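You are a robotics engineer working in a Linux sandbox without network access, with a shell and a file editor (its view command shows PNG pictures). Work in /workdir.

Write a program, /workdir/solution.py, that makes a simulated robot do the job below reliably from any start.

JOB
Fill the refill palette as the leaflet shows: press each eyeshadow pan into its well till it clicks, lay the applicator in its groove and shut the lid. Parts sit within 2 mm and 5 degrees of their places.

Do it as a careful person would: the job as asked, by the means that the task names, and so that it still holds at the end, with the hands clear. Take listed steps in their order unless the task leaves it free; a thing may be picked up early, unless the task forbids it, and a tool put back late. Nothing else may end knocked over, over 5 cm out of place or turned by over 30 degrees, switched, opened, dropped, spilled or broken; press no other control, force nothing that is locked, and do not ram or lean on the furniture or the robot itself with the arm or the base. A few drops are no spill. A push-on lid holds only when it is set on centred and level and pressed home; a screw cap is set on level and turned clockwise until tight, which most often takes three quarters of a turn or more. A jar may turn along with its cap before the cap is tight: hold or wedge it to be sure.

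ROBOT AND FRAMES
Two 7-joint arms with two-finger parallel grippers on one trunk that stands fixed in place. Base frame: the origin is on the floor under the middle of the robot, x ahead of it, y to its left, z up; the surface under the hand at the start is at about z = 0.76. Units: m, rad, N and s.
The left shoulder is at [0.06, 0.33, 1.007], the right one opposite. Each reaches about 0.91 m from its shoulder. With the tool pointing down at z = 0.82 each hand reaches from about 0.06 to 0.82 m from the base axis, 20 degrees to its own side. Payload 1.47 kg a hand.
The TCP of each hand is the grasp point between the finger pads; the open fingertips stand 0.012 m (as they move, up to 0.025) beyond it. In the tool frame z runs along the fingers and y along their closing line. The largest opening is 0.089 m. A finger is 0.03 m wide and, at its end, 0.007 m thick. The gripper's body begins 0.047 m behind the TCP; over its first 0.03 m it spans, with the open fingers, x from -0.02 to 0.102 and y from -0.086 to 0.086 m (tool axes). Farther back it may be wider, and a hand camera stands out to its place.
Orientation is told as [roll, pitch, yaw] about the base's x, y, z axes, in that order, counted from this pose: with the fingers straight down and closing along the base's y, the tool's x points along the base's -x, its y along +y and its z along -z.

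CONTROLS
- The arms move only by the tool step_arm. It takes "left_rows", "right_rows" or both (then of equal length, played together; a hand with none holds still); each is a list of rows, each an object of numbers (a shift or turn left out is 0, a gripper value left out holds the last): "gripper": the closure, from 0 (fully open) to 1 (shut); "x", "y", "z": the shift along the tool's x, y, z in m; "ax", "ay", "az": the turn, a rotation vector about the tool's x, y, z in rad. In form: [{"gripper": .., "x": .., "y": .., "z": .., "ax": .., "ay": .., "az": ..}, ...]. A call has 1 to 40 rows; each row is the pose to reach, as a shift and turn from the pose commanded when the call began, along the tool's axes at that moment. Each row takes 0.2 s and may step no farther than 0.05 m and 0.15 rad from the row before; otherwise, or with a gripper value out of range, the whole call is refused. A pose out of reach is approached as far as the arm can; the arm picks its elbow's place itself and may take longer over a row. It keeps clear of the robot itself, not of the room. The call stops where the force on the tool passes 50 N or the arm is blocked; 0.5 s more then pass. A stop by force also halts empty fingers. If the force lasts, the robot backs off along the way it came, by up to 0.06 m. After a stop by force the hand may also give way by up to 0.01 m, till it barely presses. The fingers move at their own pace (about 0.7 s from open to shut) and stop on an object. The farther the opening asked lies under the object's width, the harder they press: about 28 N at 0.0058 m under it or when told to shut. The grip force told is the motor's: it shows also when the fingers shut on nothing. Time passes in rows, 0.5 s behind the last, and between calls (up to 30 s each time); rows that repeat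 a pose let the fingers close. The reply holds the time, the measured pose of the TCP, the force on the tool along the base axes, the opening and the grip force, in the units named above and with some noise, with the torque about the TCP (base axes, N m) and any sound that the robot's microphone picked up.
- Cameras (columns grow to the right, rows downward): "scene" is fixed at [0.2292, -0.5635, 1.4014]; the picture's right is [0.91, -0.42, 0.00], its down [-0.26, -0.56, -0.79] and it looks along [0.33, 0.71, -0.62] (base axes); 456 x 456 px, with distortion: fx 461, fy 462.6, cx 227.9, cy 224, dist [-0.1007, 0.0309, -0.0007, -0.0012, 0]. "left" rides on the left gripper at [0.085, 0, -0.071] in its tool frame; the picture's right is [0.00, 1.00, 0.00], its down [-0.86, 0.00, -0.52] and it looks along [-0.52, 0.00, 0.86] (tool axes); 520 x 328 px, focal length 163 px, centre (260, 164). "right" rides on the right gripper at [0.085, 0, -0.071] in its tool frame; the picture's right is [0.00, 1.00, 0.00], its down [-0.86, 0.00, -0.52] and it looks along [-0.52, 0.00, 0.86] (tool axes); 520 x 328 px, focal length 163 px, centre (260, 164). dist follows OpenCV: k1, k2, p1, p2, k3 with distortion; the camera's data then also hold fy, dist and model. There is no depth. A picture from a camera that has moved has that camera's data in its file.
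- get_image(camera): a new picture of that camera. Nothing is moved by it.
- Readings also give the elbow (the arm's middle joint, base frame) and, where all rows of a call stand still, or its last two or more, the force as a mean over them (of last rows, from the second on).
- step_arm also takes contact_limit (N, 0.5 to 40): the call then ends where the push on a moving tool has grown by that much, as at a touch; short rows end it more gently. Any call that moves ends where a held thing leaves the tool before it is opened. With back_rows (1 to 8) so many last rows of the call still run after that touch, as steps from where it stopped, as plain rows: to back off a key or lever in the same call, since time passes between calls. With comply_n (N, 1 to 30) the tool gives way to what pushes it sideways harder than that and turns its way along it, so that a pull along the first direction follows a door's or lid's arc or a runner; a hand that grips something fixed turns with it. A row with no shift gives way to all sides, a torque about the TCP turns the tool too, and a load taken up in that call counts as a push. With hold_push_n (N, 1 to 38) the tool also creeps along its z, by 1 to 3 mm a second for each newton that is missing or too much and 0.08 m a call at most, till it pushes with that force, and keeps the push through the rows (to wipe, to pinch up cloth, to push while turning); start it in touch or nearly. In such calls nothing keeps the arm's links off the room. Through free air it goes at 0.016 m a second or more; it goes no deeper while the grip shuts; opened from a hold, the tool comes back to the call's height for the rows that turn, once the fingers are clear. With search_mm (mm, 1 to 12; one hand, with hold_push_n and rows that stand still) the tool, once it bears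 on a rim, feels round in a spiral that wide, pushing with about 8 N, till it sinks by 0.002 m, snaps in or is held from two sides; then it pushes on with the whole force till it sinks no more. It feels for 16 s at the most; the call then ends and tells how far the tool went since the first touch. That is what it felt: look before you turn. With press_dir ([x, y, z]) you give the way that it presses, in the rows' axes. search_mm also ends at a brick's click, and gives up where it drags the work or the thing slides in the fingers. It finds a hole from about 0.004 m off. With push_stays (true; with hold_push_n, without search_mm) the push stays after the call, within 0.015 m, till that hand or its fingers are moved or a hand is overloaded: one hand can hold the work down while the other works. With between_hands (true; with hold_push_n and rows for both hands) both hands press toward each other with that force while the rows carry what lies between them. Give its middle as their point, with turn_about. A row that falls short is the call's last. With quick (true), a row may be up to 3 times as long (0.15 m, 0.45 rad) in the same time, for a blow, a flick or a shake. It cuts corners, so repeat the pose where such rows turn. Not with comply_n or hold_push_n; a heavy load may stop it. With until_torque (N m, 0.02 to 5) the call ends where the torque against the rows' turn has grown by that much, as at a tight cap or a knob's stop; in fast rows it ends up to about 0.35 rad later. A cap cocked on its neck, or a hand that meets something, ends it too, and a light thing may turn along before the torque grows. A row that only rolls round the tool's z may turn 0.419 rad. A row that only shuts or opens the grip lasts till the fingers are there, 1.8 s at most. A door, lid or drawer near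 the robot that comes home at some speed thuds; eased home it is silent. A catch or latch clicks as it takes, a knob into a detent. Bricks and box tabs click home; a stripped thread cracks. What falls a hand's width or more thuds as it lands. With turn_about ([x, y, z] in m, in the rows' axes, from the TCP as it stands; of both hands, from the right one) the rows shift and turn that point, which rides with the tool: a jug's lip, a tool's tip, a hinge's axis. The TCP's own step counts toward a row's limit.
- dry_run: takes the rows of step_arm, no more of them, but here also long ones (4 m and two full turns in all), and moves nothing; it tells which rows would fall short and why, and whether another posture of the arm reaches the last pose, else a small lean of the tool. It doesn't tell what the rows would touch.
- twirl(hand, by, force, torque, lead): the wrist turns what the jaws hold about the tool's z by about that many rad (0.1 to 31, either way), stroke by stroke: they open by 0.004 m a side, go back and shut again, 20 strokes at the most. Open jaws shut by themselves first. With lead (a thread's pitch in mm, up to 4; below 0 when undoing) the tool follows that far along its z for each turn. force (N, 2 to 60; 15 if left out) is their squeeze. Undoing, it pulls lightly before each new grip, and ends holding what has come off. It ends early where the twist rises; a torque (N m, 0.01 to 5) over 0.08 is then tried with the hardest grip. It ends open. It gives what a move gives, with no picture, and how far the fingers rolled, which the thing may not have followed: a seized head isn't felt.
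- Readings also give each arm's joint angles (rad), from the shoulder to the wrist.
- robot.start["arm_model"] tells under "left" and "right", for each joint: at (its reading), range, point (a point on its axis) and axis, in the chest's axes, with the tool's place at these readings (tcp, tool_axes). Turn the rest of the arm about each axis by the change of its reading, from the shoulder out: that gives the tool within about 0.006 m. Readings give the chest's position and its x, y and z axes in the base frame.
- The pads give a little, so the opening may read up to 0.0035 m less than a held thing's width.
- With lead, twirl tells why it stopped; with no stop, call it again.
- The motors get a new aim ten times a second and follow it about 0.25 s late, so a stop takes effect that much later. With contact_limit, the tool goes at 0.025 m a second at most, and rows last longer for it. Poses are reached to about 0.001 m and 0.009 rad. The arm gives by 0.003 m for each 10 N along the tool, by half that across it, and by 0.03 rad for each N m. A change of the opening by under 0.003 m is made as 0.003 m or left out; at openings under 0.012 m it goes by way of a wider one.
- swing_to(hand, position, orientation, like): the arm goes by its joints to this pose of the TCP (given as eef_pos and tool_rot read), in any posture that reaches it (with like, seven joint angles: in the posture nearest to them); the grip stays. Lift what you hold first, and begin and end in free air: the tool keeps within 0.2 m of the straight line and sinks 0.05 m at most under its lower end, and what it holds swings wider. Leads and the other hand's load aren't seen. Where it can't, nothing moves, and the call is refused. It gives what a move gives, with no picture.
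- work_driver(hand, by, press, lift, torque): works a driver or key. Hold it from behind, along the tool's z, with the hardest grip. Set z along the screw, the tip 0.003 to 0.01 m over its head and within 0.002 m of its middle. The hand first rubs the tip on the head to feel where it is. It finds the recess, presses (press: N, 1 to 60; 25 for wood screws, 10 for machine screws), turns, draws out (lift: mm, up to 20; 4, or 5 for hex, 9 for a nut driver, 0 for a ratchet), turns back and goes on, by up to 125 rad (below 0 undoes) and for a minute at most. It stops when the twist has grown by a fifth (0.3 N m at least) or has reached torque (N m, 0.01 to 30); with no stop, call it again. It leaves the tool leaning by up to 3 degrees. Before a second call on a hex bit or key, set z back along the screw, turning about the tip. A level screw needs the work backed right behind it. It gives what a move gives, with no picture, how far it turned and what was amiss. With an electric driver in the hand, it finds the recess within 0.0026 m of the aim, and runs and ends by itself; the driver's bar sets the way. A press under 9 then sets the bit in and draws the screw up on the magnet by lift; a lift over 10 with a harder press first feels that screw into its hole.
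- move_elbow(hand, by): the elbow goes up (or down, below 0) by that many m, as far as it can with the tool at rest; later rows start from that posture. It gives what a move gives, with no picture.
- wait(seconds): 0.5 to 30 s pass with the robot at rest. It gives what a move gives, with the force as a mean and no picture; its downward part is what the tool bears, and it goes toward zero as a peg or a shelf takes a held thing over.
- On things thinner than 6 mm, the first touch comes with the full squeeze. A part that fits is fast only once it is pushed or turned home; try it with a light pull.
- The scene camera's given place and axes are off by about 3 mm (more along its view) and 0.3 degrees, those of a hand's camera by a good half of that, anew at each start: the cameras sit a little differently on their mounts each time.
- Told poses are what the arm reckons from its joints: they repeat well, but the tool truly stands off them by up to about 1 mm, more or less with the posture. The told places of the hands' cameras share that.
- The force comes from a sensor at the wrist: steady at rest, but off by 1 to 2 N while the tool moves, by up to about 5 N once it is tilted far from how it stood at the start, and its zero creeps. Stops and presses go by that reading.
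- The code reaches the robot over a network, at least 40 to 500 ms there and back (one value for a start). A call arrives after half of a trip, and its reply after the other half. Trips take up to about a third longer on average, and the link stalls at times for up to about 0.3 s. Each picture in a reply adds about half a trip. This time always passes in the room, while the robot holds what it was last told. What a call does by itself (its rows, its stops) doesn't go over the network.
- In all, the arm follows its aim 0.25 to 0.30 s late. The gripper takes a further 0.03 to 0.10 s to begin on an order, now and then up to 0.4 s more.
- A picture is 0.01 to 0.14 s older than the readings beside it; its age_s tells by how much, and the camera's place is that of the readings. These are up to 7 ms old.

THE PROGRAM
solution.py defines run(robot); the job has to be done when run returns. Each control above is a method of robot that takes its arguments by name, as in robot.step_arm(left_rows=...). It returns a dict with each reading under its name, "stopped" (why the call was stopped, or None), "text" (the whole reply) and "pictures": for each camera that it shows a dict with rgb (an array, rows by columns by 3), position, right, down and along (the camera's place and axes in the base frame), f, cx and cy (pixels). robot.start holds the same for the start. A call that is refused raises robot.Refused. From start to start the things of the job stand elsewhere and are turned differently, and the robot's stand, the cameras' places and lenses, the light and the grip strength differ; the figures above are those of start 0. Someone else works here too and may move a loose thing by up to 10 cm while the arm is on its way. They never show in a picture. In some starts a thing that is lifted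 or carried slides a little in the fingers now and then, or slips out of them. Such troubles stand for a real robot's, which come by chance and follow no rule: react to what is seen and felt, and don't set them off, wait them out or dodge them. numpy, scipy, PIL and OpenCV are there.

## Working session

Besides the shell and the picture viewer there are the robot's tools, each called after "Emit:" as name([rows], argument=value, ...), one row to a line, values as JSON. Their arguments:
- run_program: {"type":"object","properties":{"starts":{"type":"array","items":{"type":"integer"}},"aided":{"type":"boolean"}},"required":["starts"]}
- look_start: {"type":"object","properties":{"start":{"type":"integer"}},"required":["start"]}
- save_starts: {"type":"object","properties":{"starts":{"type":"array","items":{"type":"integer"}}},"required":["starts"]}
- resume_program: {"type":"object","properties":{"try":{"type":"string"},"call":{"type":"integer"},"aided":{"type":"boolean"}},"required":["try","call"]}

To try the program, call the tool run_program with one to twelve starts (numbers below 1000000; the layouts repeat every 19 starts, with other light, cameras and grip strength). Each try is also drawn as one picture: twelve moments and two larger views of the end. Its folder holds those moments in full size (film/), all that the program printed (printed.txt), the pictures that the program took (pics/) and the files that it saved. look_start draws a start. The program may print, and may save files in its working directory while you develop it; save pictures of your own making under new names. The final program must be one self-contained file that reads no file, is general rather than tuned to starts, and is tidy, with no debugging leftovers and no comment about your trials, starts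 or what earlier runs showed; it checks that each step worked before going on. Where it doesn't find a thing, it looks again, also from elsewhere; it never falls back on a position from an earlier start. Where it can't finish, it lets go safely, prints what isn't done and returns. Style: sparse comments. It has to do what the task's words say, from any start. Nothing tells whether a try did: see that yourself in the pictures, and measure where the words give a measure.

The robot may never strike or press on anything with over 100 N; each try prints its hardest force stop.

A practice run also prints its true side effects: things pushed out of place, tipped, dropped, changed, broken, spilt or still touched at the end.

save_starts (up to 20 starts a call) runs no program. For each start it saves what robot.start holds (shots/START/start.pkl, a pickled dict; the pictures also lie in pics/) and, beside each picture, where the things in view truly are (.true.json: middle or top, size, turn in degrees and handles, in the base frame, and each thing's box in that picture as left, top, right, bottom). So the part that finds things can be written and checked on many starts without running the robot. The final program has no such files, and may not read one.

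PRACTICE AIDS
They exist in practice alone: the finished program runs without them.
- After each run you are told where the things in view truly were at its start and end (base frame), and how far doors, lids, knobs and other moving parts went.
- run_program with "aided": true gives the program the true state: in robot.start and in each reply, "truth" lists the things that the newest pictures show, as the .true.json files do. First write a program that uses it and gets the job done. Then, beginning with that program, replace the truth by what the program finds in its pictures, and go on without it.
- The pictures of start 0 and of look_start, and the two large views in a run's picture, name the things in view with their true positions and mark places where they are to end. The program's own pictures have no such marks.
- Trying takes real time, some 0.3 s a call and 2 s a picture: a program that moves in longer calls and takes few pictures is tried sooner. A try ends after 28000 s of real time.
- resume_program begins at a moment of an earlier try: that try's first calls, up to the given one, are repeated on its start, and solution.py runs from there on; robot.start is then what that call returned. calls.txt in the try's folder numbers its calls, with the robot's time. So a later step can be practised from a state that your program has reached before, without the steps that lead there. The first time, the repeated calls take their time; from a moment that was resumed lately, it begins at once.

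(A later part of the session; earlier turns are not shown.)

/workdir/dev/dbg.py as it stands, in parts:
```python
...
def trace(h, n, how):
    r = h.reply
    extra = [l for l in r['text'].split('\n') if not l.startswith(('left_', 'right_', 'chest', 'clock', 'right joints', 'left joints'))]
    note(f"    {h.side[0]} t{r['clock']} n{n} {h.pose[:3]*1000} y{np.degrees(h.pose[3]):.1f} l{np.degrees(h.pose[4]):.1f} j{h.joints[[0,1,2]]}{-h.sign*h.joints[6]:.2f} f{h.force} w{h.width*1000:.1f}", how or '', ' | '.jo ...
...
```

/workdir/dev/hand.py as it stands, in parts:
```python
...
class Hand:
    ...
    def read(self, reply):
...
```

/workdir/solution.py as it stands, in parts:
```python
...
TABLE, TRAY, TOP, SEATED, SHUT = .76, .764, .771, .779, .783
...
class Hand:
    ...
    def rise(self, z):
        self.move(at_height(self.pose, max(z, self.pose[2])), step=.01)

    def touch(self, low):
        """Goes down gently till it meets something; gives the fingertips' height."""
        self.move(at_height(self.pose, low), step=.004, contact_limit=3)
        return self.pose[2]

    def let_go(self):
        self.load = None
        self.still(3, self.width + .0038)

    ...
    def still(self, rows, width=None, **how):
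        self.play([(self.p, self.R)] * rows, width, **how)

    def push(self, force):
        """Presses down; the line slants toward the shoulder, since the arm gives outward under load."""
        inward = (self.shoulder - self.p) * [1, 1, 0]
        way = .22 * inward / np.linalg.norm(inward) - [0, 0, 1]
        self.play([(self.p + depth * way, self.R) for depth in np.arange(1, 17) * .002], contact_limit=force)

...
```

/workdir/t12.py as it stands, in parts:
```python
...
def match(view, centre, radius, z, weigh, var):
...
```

View /workdir/runs/061_start7012/film.png

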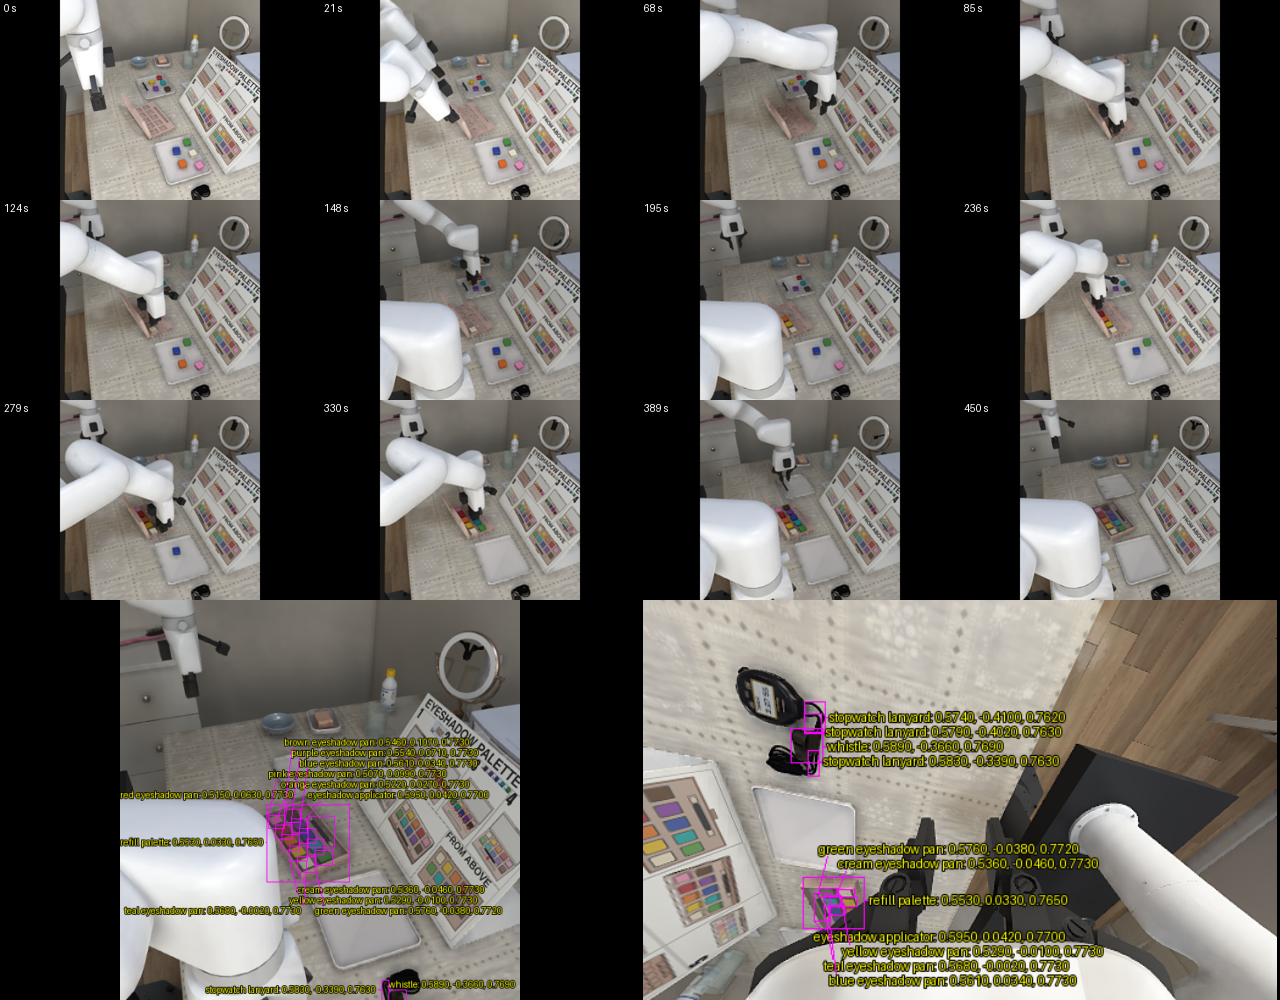

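```bash
cd /workdir && python - <<'E'
import cv2,glob,numpy as np
fs=[f for f in sorted(glob.glob('runs/061_start7012/pics/*.png')) if f.split('/')[-1][:3] in('115','121','124','129','139','171')]
ims=[cv2.resize(cv2.imread(f)[60:230,170:350],None,fx=2.8,fy=2.8,interpolation=cv2.INTER_CUBIC) for f in fs]
cv2.imwrite('v/a.png',np.vstack([np.hstack(ims[:3]),np.hstack(ims[3:])]))
E
cp final_v3.py solution.py; cat >> solution.py <<'E'


def run(robot):
    def show(tag, r):
        print(tag, [l for l in r['text'].split('\n') if not l.startswith(('left_', 'chest', 'clock', 'right_j', 'right_el'))])
        for t in r.get('truth', []):
            if 'green' in t['name'] or t['name'] == 'refill palette': print('   ', t)
    show('start', robot.start)
    r = robot.get_image(camera='right'); show('pic', r)
E
```

```text
(no output)
```

View /workdir/v/a.png

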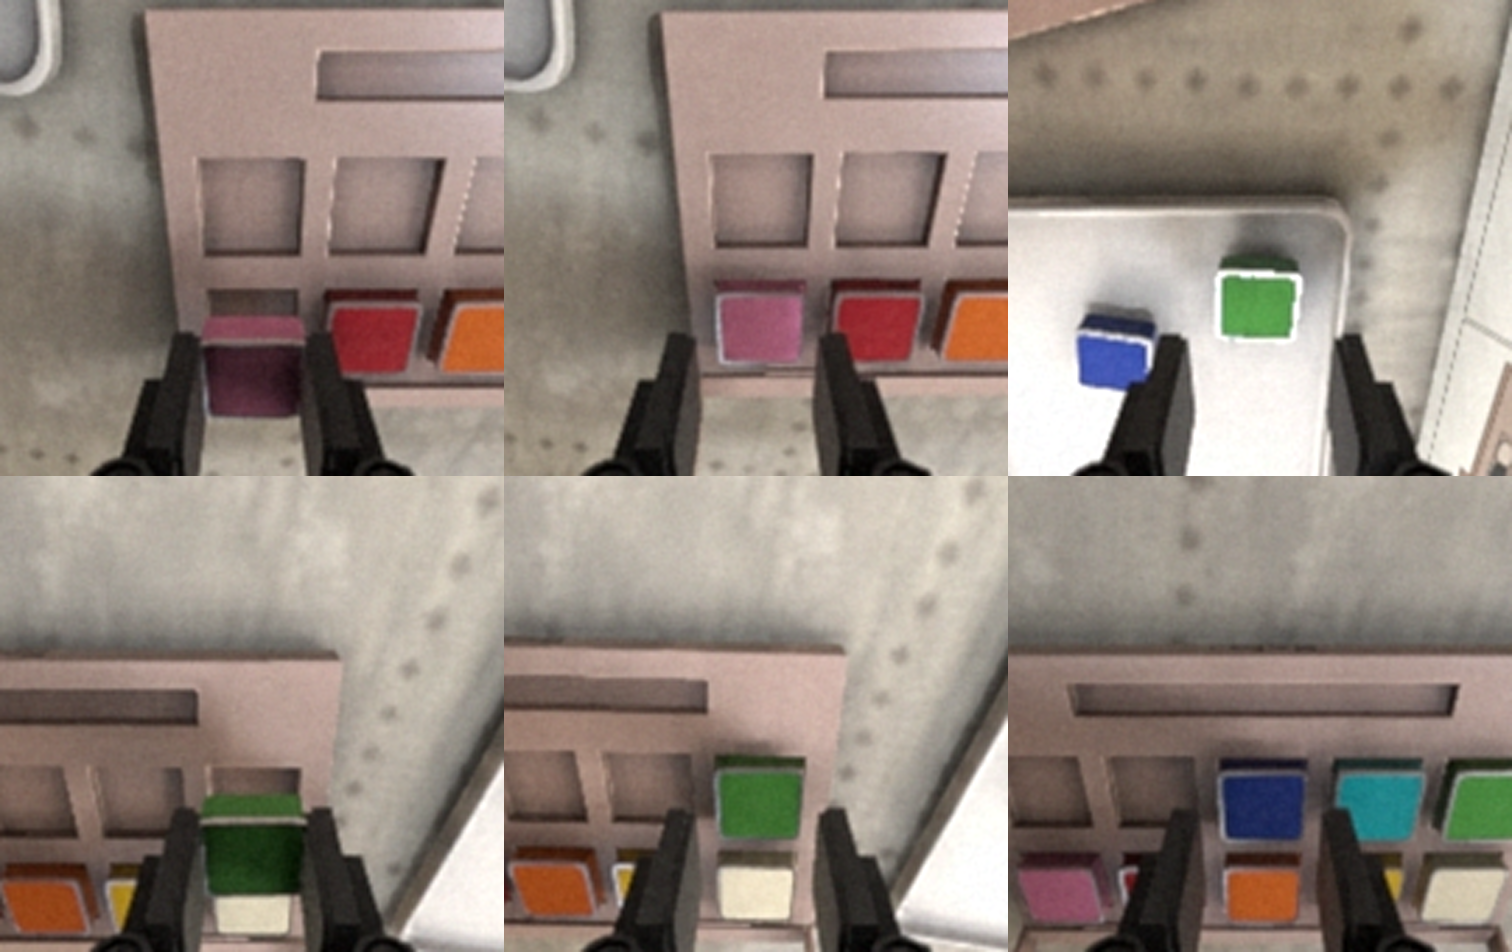

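Emit:
resume_program(try="061_start7012", call=111, aided=true)

```text
start 7012: the program ran to its end; ended at 277 s after 1 calls; force stops 0; side effects: ey case is still touched; ey green is still touched; picture: runs/062_start7012/film.png
truly, at the start (base frame, m): refill palette middle [0.558, 0.039, 0.765], turned 103.0 degrees; eyeshadow applicator middle [0.584, 0.262, 0.775], turned -86.0 degrees; cream eyeshadow pan middle [0.648, -0.189, 0.77], turned -86.0 degrees; yellow eyeshadow pan middle [0.627, 0.296, 0.77], turned -75.0 degrees; orange eyeshadow pan middle [0.594, -0.219, 0.77], turned -93.0 degrees; red eyeshadow pan middle [0.679, 0.325, 0.77], turned -96.0 degrees; pink eyeshadow pan middle [0.648, -0.244, 0.77], turned -79.0 degrees; green eyeshadow pan middle [0.648, -0.134, 0.77], turned -93.0 degrees; teal eyeshadow pan middle [0.683, 0.27, 0.77], turned -89.0 degrees; blue eyeshadow pan middle [0.594, -0.159, 0.77], turned -100.0 degrees; purple eyeshadow pan middle [0.632, 0.236, 0.77], turned -96.0 degrees; brown eyeshadow pan middle [0.688, 0.215, 0.77], turned -82.0 degrees; refill palette lid middle [0.48, 0.021, 0.823], turned to 105.0 degrees (shut 0.0, open 105.0); little powder bowl middle [0.61, 0.51, 0.776], turned -90.0 degrees; right refill tray middle [0.6, -0.189, 0.765], turned -90.0 degrees; stopwatch lanyard middle [0.583, -0.339, 0.763]
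truly, at the end (base frame, m): refill palette middle [0.554, 0.038, 0.765], turned 102.0 degrees; eyeshadow applicator middle [0.584, 0.262, 0.775], turned -86.0 degrees; cream eyeshadow pan middle [0.538, -0.041, 0.772], turned 12.0 degrees; yellow eyeshadow pan middle [0.531, -0.005, 0.772], turned -78.0 degrees; orange eyeshadow pan middle [0.523, 0.031, 0.772], turned -78.0 degrees; red eyeshadow pan middle [0.515, 0.067, 0.772], turned -78.0 degrees; pink eyeshadow pan middle [0.508, 0.104, 0.772], turned 12.0 degrees; green eyeshadow pan middle [0.577, -0.033, 0.773], turned -167.0 degrees; teal eyeshadow pan middle [0.683, 0.27, 0.77], turned -89.0 degrees; blue eyeshadow pan middle [0.594, -0.159, 0.77], turned -100.0 degrees; purple eyeshadow pan middle [0.632, 0.236, 0.77], turned -96.0 degrees; brown eyeshadow pan middle [0.688, 0.215, 0.77], turned -82.0 degrees; refill palette lid middle [0.476, 0.021, 0.823], turned to 105.0 degrees (shut 0.0, open 105.0); right refill tray middle [0.6, -0.189, 0.765], turned -90.0 degrees; leaflet middle [0.814, -0.089, 0.893], turned -89.0 degrees; knotted lanyard hank middle [0.618, -0.332, 0.767], turned -98.0 degrees
truly, parts that move: refill palette lid turns from 0 (shut) to 105 (open) degrees: 105 at the start, 104.8 to 105 on the way, 105 at the end
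start ['right_eef_pos: [0.5778, -0.0329, 0.7973]', 'right_tool_rot: [-0.002, 0.0, -2.906]', 'right_contact_force: [-4.0, -2.4, 5.0]', 'right_torque: [-0.01, 0.09, -0.03]', 'right_gripper_width: 0.0281', 'right_gripper_force: 28.3', "right joints allow a turn about the tool's z of: [3.316, -3.84]", "stopped in row 10 (right hand): the force on the tool changed by as much as was asked; the commanded pose now lies on the row's line, as far along as the tool got"]
    {'name': 'refill palette', 'centre': [0.554, 0.038, 0.765], 'size': [0.196, 0.112, 0.011], 'yaw': 102.0, 'tilt': 0, 'foot_top_z': [0.76, 0.771]}
    {'name': 'green eyeshadow pan', 'centre': [0.577, -0.033, 0.773], 'size': [0.028, 0.028, 0.013], 'yaw': -167.0, 'tilt': 1, 'foot_top_z': [0.766, 0.779]}
pic ['taken']
    {'name': 'refill palette', 'centre': [0.554, 0.038, 0.765], 'size': [0.196, 0.112, 0.011], 'yaw': 102.0, 'tilt': 0, 'foot_top_z': [0.76, 0.771]}
    {'name': 'green eyeshadow pan', 'centre': [0.577, -0.033, 0.773], 'size': [0.028, 0.028, 0.013], 'yaw': -167.0, 'tilt': 1, 'foot_top_z': [0.766, 0.779]}
```

```bash
cd /workdir && cp final_v3.py solution.py; cat >> solution.py <<'E'


def run(robot):
    def show(tag, r):
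        print(tag, [l for l in r['text'].split('\n') if not l.startswith(('left_', 'chest', 'clock', 'right_j', 'right_el', 'right j', 'right_to'))])
        for t in r.get('truth', []):
            if 'green' in t['name'] or t['name'] == 'refill palette': print('   ', t)
    step = robot.step_arm
    class R:
        start, Refused = robot.start, robot.Refused
        def step_arm(self, **k):
            r = step(**k); show('step', r); return r
    h = Hand(R(), 'right', [])
    h.let_go(); h.rise(TOP + .03)
    show('pic', robot.get_image(camera='right'))
    h.still(4, 0)
    h.touch(SEATED - .002)
    h.push(20); h.push(28); h.rise(TOP + .03)
    show('pic', robot.get_image(camera='right'))
    print(h.heard)
E
```

```text
(no output)
```

Emit:
resume_program(try="061_start7012", call=111, aided=true)

```text
start 7012: the program ran to its end; ended at 291 s after 9 calls; force stops 0; side effects: none; picture: runs/063_start7012/film.png
truly, at the start (base frame, m): refill palette middle [0.558, 0.039, 0.765], turned 103.0 degrees; eyeshadow applicator middle [0.584, 0.262, 0.775], turned -86.0 degrees; cream eyeshadow pan middle [0.648, -0.189, 0.77], turned -86.0 degrees; yellow eyeshadow pan middle [0.627, 0.296, 0.77], turned -75.0 degrees; orange eyeshadow pan middle [0.594, -0.219, 0.77], turned -93.0 degrees; red eyeshadow pan middle [0.679, 0.325, 0.77], turned -96.0 degrees; pink eyeshadow pan middle [0.648, -0.244, 0.77], turned -79.0 degrees; green eyeshadow pan middle [0.648, -0.134, 0.77], turned -93.0 degrees; teal eyeshadow pan middle [0.683, 0.27, 0.77], turned -89.0 degrees; blue eyeshadow pan middle [0.594, -0.159, 0.77], turned -100.0 degrees; purple eyeshadow pan middle [0.632, 0.236, 0.77], turned -96.0 degrees; brown eyeshadow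 pan middle [0.688, 0.215, 0.77], turned -82.0 degrees; refill palette lid middle [0.48, 0.021, 0.823], turned to 105.0 degrees (shut 0.0, open 105.0); little powder bowl middle [0.61, 0.51, 0.776], turned -90.0 degrees; right refill tray middle [0.6, -0.189, 0.765], turned -90.0 degrees; stopwatch lanyard middle [0.583, -0.339, 0.763]
truly, at the end (base frame, m): refill palette middle [0.555, 0.038, 0.765], turned 102.0 degrees; eyeshadow applicator middle [0.584, 0.262, 0.775], turned -86.0 degrees; cream eyeshadow pan middle [0.539, -0.041, 0.773], turned 12.0 degrees; yellow eyeshadow pan middle [0.531, -0.005, 0.773], turned -78.0 degrees; orange eyeshadow pan middle [0.523, 0.031, 0.773], turned -78.0 degrees; red eyeshadow pan middle [0.516, 0.068, 0.773], turned -78.0 degrees; pink eyeshadow pan middle [0.508, 0.104, 0.773], turned 12.0 degrees; green eyeshadow pan middle [0.578, -0.033, 0.772], turned -167.0 degrees; teal eyeshadow pan middle [0.683, 0.27, 0.77], turned -89.0 degrees; blue eyeshadow pan middle [0.594, -0.159, 0.77], turned -100.0 degrees; purple eyeshadow pan middle [0.632, 0.236, 0.77], turned -96.0 degrees; brown eyeshadow pan middle [0.688, 0.215, 0.77], turned -82.0 degrees; refill palette lid middle [0.476, 0.021, 0.823], turned to 105.0 degrees (shut 0.0, open 105.0); right refill tray middle [0.6, -0.189, 0.765], turned -90.0 degrees; leaflet middle [0.814, -0.089, 0.893], turned -89.0 degrees; knotted lanyard hank middle [0.618, -0.332, 0.767], turned -98.0 degrees
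truly, parts that move: refill palette lid turns from 0 (shut) to 105 (open) degrees: 105 at the start, 105 to 105 on the way, 105 at the end
2.6', "stopped in row 7 (right hand): the force on the tool changed by as much as was asked; the commanded pose now lies on the row's line, as far along as the tool got"]
    {'name': 'refill palette', 'centre': [0.554, 0.038, 0.765], 'size': [0.196, 0.112, 0.011], 'yaw': 102.0, 'tilt': 0, 'foot_top_z': [0.76, 0.771]}
    {'name': 'green eyeshadow pan', 'centre': [0.578, -0.033, 0.772], 'size': [0.028, 0.028, 0.013], 'yaw': -167.0, 'tilt': 0, 'foot_top_z': [0.766, 0.779]}
step ['right_eef_pos: [0.5792, -0.0321, 0.8051]', 'right_contact_force: [-0.2, -0.9, 0.6]', 'right_gripper_width: 0.0', 'right_gripper_force: 22.9', "stopped in row 9 (right hand): the force on the tool changed by as much as was asked; the commanded pose now lies on the row's line, as far along as the tool got"]
    {'name': 'refill palette', 'centre': [0.554, 0.038, 0.765], 'size': [0.196, 0.112, 0.011], 'yaw': 102.0, 'tilt': 0, 'foot_top_z': [0.76, 0.771]}
    {'name': 'green eyeshadow pan', 'centre': [0.578, -0.033, 0.772], 'size': [0.028, 0.028, 0.013], 'yaw': -167.0, 'tilt': 0, 'foot_top_z': [0.766, 0.779]}
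step ['right_eef_pos: [0.5794, -0.0316, 0.805]', 'right_contact_force: [-1.8, -1.8, 3.7]', 'right_gripper_width: 0.0', 'right_gripper_force: 22.2', "stopped in row 11 (right hand): the force on the tool changed by as much as was asked; the commanded pose now lies on the row's line, as far along as the tool got"]
    {'name': 'refill palette', 'centre': [0.555, 0.038, 0.765], 'size': [0.196, 0.112, 0.011], 'yaw': 102.0, 'tilt': 0, 'foot_top_z': [0.76, 0.771]}
    {'name': 'green eyeshadow pan', 'centre': [0.578, -0.033, 0.772], 'size': [0.028, 0.028, 0.013], 'yaw': -167.0, 'tilt': 0, 'foot_top_z': [0.766, 0.779]}
step ['right_eef_pos: [0.5807, -0.0309, 0.8248]', 'right_contact_force: [0.2, -0.3, 0.0]', 'right_gripper_width: 0.0', 'right_gripper_force: 23.1']
    {'name': 'refill palette', 'centre': [0.555, 0.038, 0.765], 'size': [0.196, 0.112, 0.011], 'yaw': 102.0, 'tilt': 0, 'foot_top_z': [0.76, 0.771]}
    {'name': 'green eyeshadow pan', 'centre': [0.578, -0.033, 0.772], 'size': [0.028, 0.028, 0.013], 'yaw': -167.0, 'tilt': 0, 'foot_top_z': [0.766, 0.779]}
pic ['taken']
    {'name': 'refill palette', 'centre': [0.555, 0.038, 0.765], 'size': [0.196, 0.112, 0.011], 'yaw': 102.0, 'tilt': 0, 'foot_top_z': [0.76, 0.771]}
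    {'name': 'green eyeshadow pan', 'centre': [0.578, -0.033, 0.772], 'size': [0.028, 0.028, 0.013], 'yaw': -167.0, 'tilt': 0, 'foot_top_z': [0.766, 0.779]}
['snap']
```

```bash
cd /workdir && cut -c1-330 runs/063_start7012/printed.txt | head -20; cp final_v3.py solution.py
```

```text
step ['right_eef_pos: [0.5777, -0.033, 0.7973]', 'right_contact_force: [0.4, -0.2, 0.0]', 'right_mean force: [0.24, -0.22, 0.33]', 'right_gripper_width: 0.0319', 'right_gripper_force: 0.0', 'heard: snap']
    {'name': 'refill palette', 'centre': [0.554, 0.038, 0.765], 'size': [0.196, 0.112, 0.011], 'yaw': 102.0, 'tilt': 0, 'foot_top_z': [0.76, 0.771]}
    {'name': 'green eyeshadow pan', 'centre': [0.578, -0.033, 0.772], 'size': [0.028, 0.028, 0.013], 'yaw': -167.0, 'tilt': 0, 'foot_top_z': [0.766, 0.779]}
step ['right_eef_pos: [0.5791, -0.0319, 0.8256]', 'right_contact_force: [0.1, 0.0, -0.1]', 'right_gripper_width: 0.0319', 'right_gripper_force: 0.1']
    {'name': 'refill palette', 'centre': [0.554, 0.038, 0.765], 'size': [0.196, 0.112, 0.011], 'yaw': 102.0, 'tilt': 0, 'foot_top_z': [0.76, 0.771]}
    {'name': 'green eyeshadow pan', 'centre': [0.578, -0.033, 0.772], 'size': [0.028, 0.028, 0.013], 'yaw': -167.0, 'tilt': 0, 'foot_top_z': [0.766, 0.779]}
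pic ['taken']
    {'name': 'refill palette', 'centre': [0.554, 0.038, 0.765], 'size': [0.196, 0.112, 0.011], 'yaw': 102.0, 'tilt': 0, 'foot_top_z': [0.76, 0.771]}
    {'name': 'green eyeshadow pan', 'centre': [0.578, -0.033, 0.772], 'size': [0.028, 0.028, 0.013], 'yaw': -167.0, 'tilt': 0, 'foot_top_z': [0.766, 0.779]}
step ['right_eef_pos: [0.5792, -0.0318, 0.8256]', 'right_contact_force: [0.1, 0.1, -0.4]', 'right_mean force: [0.14, 0.1, -0.25]', 'right_gripper_width: 0.0', 'right_gripper_force: 22.7']
    {'name': 'refill palette', 'centre': [0.554, 0.038, 0.765], 'size': [0.196, 0.112, 0.011], 'yaw': 102.0, 'tilt': 0, 'foot_top_z': [0.76, 0.771]}
    {'name': 'green eyeshadow pan', 'centre': [0.578, -0.033, 0.772], 'size': [0.028, 0.028, 0.013], 'yaw': -167.0, 'tilt': 0, 'foot_top_z': [0.766, 0.779]}
step ['right_eef_pos: [0.5792, -0.032, 0.8051]', 'right_contact_force: [-0.1, -0.2, 0.6]', 'right_gripper_width: 0.0', 'right_gripper_force: 22.6', "stopped in row 7 (right hand): the force on the tool changed by as much as was asked; the commanded pose now lies on the row's line, as far along as the tool got"]
    {'name': 'refill palette', 'centre': [0.554, 0.038, 0.765], 'size': [0.196, 0.112, 0.011], 'yaw': 102.0, 'tilt': 0, 'foot_top_z': [0.76, 0.771]}
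    {'name': 'green eyeshadow pan', 'centre': [0.578, -0.033, 0.772], 'size': [0.028, 0.028, 0.013], 'yaw': -167.0, 'tilt': 0, 'foot_top_z': [0.766, 0.779]}
step ['right_eef_pos: [0.5792, -0.0321, 0.8051]', 'right_contact_force: [-0.2, -0.9, 0.6]', 'right_gripper_width: 0.0', 'right_gripper_force: 22.9', "stopped in row 9 (right hand): the force on the tool changed by as much as was asked; the commanded pose now lies on the row's line, as far along as the tool got"]
    {'name': 'refill palette', 'centre': [0.554, 0.038, 0.765], 'size': [0.196, 0.112, 0.011], 'yaw': 102.0, 'tilt': 0, 'foot_top_z': [0.76, 0.771]}
    {'name': 'green eyeshadow pan', 'centre': [0.578, -0.033, 0.772], 'size': [0.028, 0.028, 0.013], 'yaw': -167.0, 'tilt': 0, 'foot_top_z': [0.766, 0.779]}
step ['right_eef_pos: [0.5794, -0.0316, 0.805]', 'right_contact_force: [-1.8, -1.8, 3.7]', 'right_gripper_width: 0.0', 'right_gripper_force: 22.2', "stopped in row 11 (right hand): the force on the tool changed by as much as was asked; the commanded pose now lies on the row's line, as far along as the tool got"]
    {'name': 'refill palette', 'centre': [0.555, 0.038, 0.765], 'size': [0.196, 0.112, 0.011], 'yaw': 102.0, 'tilt': 0, 'foot_top_z': [0.76, 0.771]}
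```

```bash
cd /workdir && cat > meas.py <<'E'
import numpy as np,sys
W=[(0,-42)]+[((i%5-2)*37,32 if i<5 else -8) for i in range(10)]
for line in sys.stdin:
    if not line.strip(): continue
    s,*v=line.replace(';',' ').split(); v=np.array(v,float).reshape(12,3)
    a=np.radians(v[0,2]); R=np.array([[np.cos(a),-np.sin(a)],[np.sin(a),np.cos(a)]])
    e=np.linalg.norm((v[1:,:2]-v[0,:2])@R-W,axis=1); per=np.r_[180,[90]*10]
    da=abs((v[1:,2]-v[0,2]+per/2)%per-per/2)
    print(s,'applicator %.1f mm %d deg; pans max %.1f mm %d deg'%(e[0],da[0],e[1:].max(),da[1:].max()))
E
python meas.py <<'E'
7001 572 19 -1;571 -23 179;498 52 -91;535 52 -91;572 51 -91;609 51 179;646 50 -91;498 12 -91;535 12 179;572 11 -91;609 11 179;646 10 179
7002 555 -74 -7;550 -116 173;485 -34 -97;522 -38 -97;558 -42 -97;595 -47 -97;632 -51 -97;480 -73 -97;517 -78 -97;554 -82 -97;590 -86 -97;627 -91 -7
7003 602 -12 -90;560 -11 -91;634 62 90;634 25 -90;634 -12 0;634 -49 -90;634 -86 0;594 62 180;594 25 -90;594 -12 -90;594 -49 -90;594 -86 -90
7004 614 -7 -103;574 2 -103;662 58 -104;654 22 -104;645 -14 77;637 -50 167;629 -86 -13;623 67 -13;615 31 -103;606 -5 167;598 -41 -103;590 -77 -103
7005 517 -5 -102;476 3 -102;564 61 -102;556 25 -102;548 -12 -102;540 -48 168;533 -84 -12;524 69 168;517 33 -102;509 -3 -102;501 -39 -102;494 -76 -102
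7006 613 -44 -81;571 -50 -81;634 34 9;639 -2 -81;645 -39 -81;651 -75 -81;656 -112 9;594 28 -82;600 -8 -81;606 -45 -81;611 -81 9;617 -118 -81
7007 539 -63 44;568 -93 -136;463 -92 -46;490 -66 -136;516 -41 -46;543 -15 -136;569 11 -46;491 -121 -46;518 -95 45;544 -69 -46;571 -43 -136;597 -17 -136
7008 570 -23 -173;566 19 -173;647 -46 97;611 -50 -83;574 -55 -83;537 -59 -83;501 -64 -83;642 -6 97;606 -10 -83;569 -15 97;532 -20 -83;496 -24 -83
7009 534 77 -158;519 116 -158;615 74 -158;581 61 -68;546 47 -158;512 33 -68;477 20 -68;600 112 112;566 98 -68;531 84 112;497 70 -68;463 57 -68
7010 519 55 -161;507 94 -161;599 48 -71;564 36 -71;529 24 -71;494 13 -161;459 1 -71;586 86 -161;551 74 -71;516 62 -161;481 51 -71;446 39 -72
7011 514 95 158;530 135 -22;571 38 -112;537 52 -112;502 66 -22;468 79 -112;434 93 -112;586 75 158;552 89 -112;517 103 68;483 117 -112;449 130 -112
7012 553 33 101;595 42 -79;536 -46 11;529 -10 -79;522 27 -79;515 63 -79;507 99 11;576 -38 -167;568 -2 -79;561 34 -78;554 71 -79;546 107 -79
E
for d in runs/061_*; do echo $d $(ls $d/pics | grep -c png) pics; done; cmp solution.py final_v3.py && cmp solution.py runs/061_start7012/solution.py && echo same
```

```text
7001 applicator 0.3 mm 0 deg; pans max 0.9 mm 0 deg
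7002 applicator 0.3 mm 0 deg; pans max 0.9 mm 0 deg
7003 applicator 1.0 mm 1 deg; pans max 0.0 mm 0 deg
7004 applicator 1.0 mm 0 deg; pans max 0.6 mm 1 deg
7005 applicator 0.7 mm 0 deg; pans max 0.7 mm 0 deg
7006 applicator 0.8 mm 0 deg; pans max 1.0 mm 1 deg
7007 applicator 0.3 mm 0 deg; pans max 1.3 mm 1 deg
7008 applicator 1.2 mm 0 deg; pans max 0.6 mm 0 deg
7009 applicator 0.7 mm 0 deg; pans max 1.1 mm 0 deg
7010 applicator 1.8 mm 0 deg; pans max 0.9 mm 1 deg
7011 applicator 1.1 mm 0 deg; pans max 0.9 mm 0 deg
7012 applicator 1.3 mm 0 deg; pans max 1.0 mm 2 deg
runs/061_start7001 48 pics
runs/061_start7002 52 pics
runs/061_start7003 50 pics
runs/061_start7004 48 pics
runs/061_start7005 44 pics
runs/061_start7006 48 pics
runs/061_start7007 51 pics
runs/061_start7008 44 pics
runs/061_start7009 49 pics
runs/061_start7010 44 pics
runs/061_start7011 44 pics
runs/061_start7012 46 pics
same
```

```bash
cd /workdir && python - <<'E'
import re,glob,numpy as np
rows=[];first=[];fin=[]
for f in sorted(glob.glob('runs/*/trace.txt')):
    L=open(f).read().split('\n'); prev=None; n=0
    for i,l in enumerate(L):
        if l.startswith('  LIES'):
            a=[float(x) for x in l.split()[1:3]]
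            if n==0 and abs(a[1])<4: first.append(a)
            n+=1
            m=re.match(r'  SEAT applicator \[\s*(\S+)\s+(\S+?)\s*\] (\S+)',L[i-1])
            if m: rows.append((f.split('/')[1],*a,float(m[1]),float(m[2]),float(m[3]),n))
R=np.array([r[1:] for r in rows]); ok=(R[:,4]<.7715)&(abs(R[:,1])<4)
print(len(R),ok.sum()); d=R[ok,:2]-R[ok,2:4]; print('est-true mean',d.mean(0),'std',d.std(0))
for r in rows: print(r)
first=np.array(first); print(len(first),np.sort(abs(first[:,0])).round(1)); print(np.sort(first[:,1]))
E
```

```text
81 74
est-true mean [-0.07027027 -0.24594595] std [0.53289868 0.77984565]
('016_start45', -0.4, 0.8, 0.3, -0.1, 0.77, 1)
('016_start52', 0.1, 1.7, -0.4, -0.2, 0.77, 1)
('016_start54', -0.7, -0.8, -0.2, -0.3, 0.77, 1)
('019_start53', 0.1, -0.2, 0.8, -0.4, 0.77, 1)
('022_start58', 6.2, 0.3, 7.0, 1.4, 0.773, 1)
('022_start58', 0.5, 0.1, -0.2, 1.0, 0.77, 2)
('022_start58', 3.2, 0.2, 3.9, 1.1, 0.77, 3)
('022_start58', 1.5, -0.1, 1.7, 0.6, 0.77, 4)
('022_start58', 1.0, 0.0, 0.7, 0.8, 0.77, 5)
('022_start58', -2.0, -0.0, -2.2, 1.5, 0.77, 6)
('022_start58', 2.0, -0.1, 1.7, 0.6, 0.77, 7)
('022_start58', 1.5, 0.0, 1.7, 0.6, 0.77, 8)
('022_start58', 1.5, 0.0, 1.7, 0.6, 0.77, 9)
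('022_start61', -5.7, -0.9, -5.2, 0.7, 0.773, 1)
('022_start61', -0.7, -0.4, -0.8, 0.2, 0.77, 2)
('022_start61', 2.0, -0.1, 1.5, -0.0, 0.77, 3)
('022_start61', -1.0, -0.1, -0.8, 0.2, 0.77, 4)
('022_start61', -2.7, -0.1, -3.0, 0.5, 0.77, 5)
('022_start61', -0.7, -0.1, -0.8, 0.2, 0.77, 6)
('022_start64', 9.8, -0.6, 7.0, -0.2, 0.773, 1)
('022_start64', -3.2, -0.6, -2.4, -0.9, 0.77, 2)
('022_start64', -2.7, -0.6, -2.4, -0.9, 0.77, 3)
('022_start64', -2.5, -0.9, -2.4, -0.9, 0.77, 4)
('022_start64', -1.7, 0.1, -1.9, -0.0, 0.77, 5)
('022_start64', 0.5, 0.1, 0.3, -0.1, 0.77, 6)
('022_start64', 3.0, -0.1, 3.4, -0.6, 0.77, 7)
('022_start64', -0.3, -0.4, -0.2, -0.9, 0.77, 8)
('022_start64', -2.8, -0.1, -2.4, -0.9, 0.77, 9)
('022_start64', -0.0, -0.4, -0.2, -0.9, 0.77, 10)
('022_start66', 7.0, -1.0, 6.7, -0.9, 0.773, 1)
('022_start66', -1.2, -0.3, -0.3, -0.0, 0.77, 2)
('022_start66', 1.0, -0.7, 1.7, 0.0, 0.77, 3)
('022_start66', -2.0, -0.5, -1.3, -0.0, 0.77, 4)
('022_start66', -1.7, -0.4, -1.3, -0.0, 0.77, 5)
('022_start66', -2.0, -0.5, -1.3, -0.0, 0.77, 6)
('022_start66', -1.0, -0.6, -0.3, -0.0, 0.77, 7)
('023_start58', 5.5, -1.1, 6.6, -0.6, 0.773, 1)
('023_start58', 2.0, -1.9, 1.5, -0.4, 0.77, 2)
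('023_start58', -1.0, -2.0, -1.7, -0.7, 0.77, 3)
('023_start58', 3.5, -2.2, 3.4, -0.9, 0.77, 4)
('023_start58', 1.3, -2.1, 1.5, -0.4, 0.77, 5)
('023_start58', -2.5, -2.2, -2.6, -0.5, 0.77, 6)
('023_start58', 1.3, -2.0, 0.5, -0.2, 0.77, 7)
('023_start64', 7.0, -0.6, 7.0, -0.2, 0.773, 1)
('023_start64', -3.0, 0.3, -2.8, 0.5, 0.77, 2)
('023_start64', -0.0, 0.2, 0.3, -0.1, 0.77, 3)
('023_start64', 0.2, 0.1, 0.3, -0.1, 0.77, 4)
('023_start64', -3.3, 0.6, -3.0, 0.9, 0.77, 5)
('023_start64', -3.0, 0.4, -3.0, 0.9, 0.77, 6)
('023_start64', 0.2, -0.1, 0.6, 1.3, 0.77, 7)
('025_start55', 0.3, 0.1, 0.2, -0.4, 0.77, 1)
('032_start4002', 0.3, 0.9, -0.5, 1.0, 0.77, 1)
('032_start4012', 0.7, 0.5, -0.5, -0.0, 0.77, 1)
('036_start101', 1.0, 0.1, 0.7, -0.1, 0.77, 1)
('036_start103', -0.5, 0.1, -1.4, -0.9, 0.77, 1)
('036_start104', 1.0, 0.2, 1.7, 1.0, 0.77, 1)
('038_start122', 1.8, 0.4, 2.0, 0.3, 0.77, 1)
('038_start122', -1.0, 0.4, -1.2, 0.0, 0.77, 2)
('043_start200', 0.2, -0.1, 0.3, 0.8, 0.77, 1)
('043_start216', -0.3, 0.1, -0.1, 1.3, 0.77, 1)
('043_start230', 0.2, -0.0, 0.8, 0.6, 0.77, 1)
('047_start115', -0.0, -0.5, -0.7, 0.2, 0.77, 1)
('047_start116', 0.2, -0.3, 0.3, -0.8, 0.77, 1)
('047_start122', 0.0, 0.1, -1.6, -1.3, 0.77, 1)
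('048_start116', 0.2, -0.3, 0.9, -0.0, 0.77, 1)
('048_start117', 0.2, 0.1, -0.0, 0.0, 0.77, 1)
('048_start118', 0.5, -0.2, -0.0, 0.2, 0.77, 1)
('048_start121', 0.3, -0.6, 0.3, -0.1, 0.77, 1)
('051_start5003', 0.3, 1.0, 0.2, 1.8, 0.77, 1)
('058_start6001', 1.5, -0.0, 1.2, -1.3, 0.77, 1)
('058_start6001', -1.7, 0.0, -1.8, -1.0, 0.77, 2)
('058_start6001', 0.5, -0.3, 0.2, -1.2, 0.77, 3)
('058_start6004', -1.5, 0.7, -1.4, 0.9, 0.77, 1)
('058_start6004', 0.7, 0.9, 0.8, 0.8, 0.77, 2)
('058_start6005', -0.2, -1.5, 0.3, 0.0, 0.77, 1)
('058_start6006', -0.2, -0.4, 0.8, 0.6, 0.77, 1)
('058_start6009', -0.0, -0.0, 0.5, 0.4, 0.77, 1)
('059_start6013', 4.5, -0.4, 4.5, -0.9, 0.773, 1)
('059_start6013', -3.8, -0.5, -2.5, -1.1, 0.77, 2)
('059_start6013', 0.5, -0.4, 1.5, -1.0, 0.77, 3)
('060_start6013', 1.3, 0.1, 1.4, 1.0, 0.77, 1)
87 [0.  0.  0.  0.  0.  0.  0.  0.  0.  0.  0.  0.  0.  0.  0.  0.1 0.1 0.2
 0.2 0.2 0.2 0.2 0.2 0.2 0.2 0.2 0.2 0.2 0.2 0.2 0.2 0.2 0.2 0.3 0.3 0.3
 0.3 0.3 0.3 0.3 0.3 0.3 0.3 0.3 0.3 0.3 0.4 0.5 0.5 0.5 0.5 0.5 0.5 0.5
 0.5 0.5 0.5 0.5 0.5 0.5 0.7 0.7 0.7 0.8 0.8 0.9 0.9 1.  1.  1.  1.  1.3
 1.3 1.5 1.5 1.5 1.5 1.8 3.8 4.5 5.5 5.7 6.2 7.  7.  9.8 9.8]
[-1.6 -1.5 -1.1 -1.1 -1.1 -1.  -0.9 -0.9 -0.8 -0.7 -0.7 -0.6 -0.6 -0.6
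 -0.6 -0.6 -0.6 -0.6 -0.5 -0.5 -0.4 -0.4 -0.4 -0.4 -0.3 -0.3 -0.3 -0.3
 -0.2 -0.2 -0.2 -0.2 -0.2 -0.2 -0.1 -0.1 -0.1 -0.1 -0.1 -0.1 -0.1 -0.
  0.   0.  -0.   0.  -0.   0.1  0.1  0.1  0.1  0.1  0.1  0.1  0.1  0.2
  0.2  0.2  0.2  0.3  0.3  0.4  0.4  0.4  0.5  0.5  0.5  0.5  0.6  0.6
  0.6  0.7  0.7  0.7  0.8  0.8  0.8  0.9  0.9  0.9  0.9  0.9  1.   1.2
  1.5  1.7  2. ]
```

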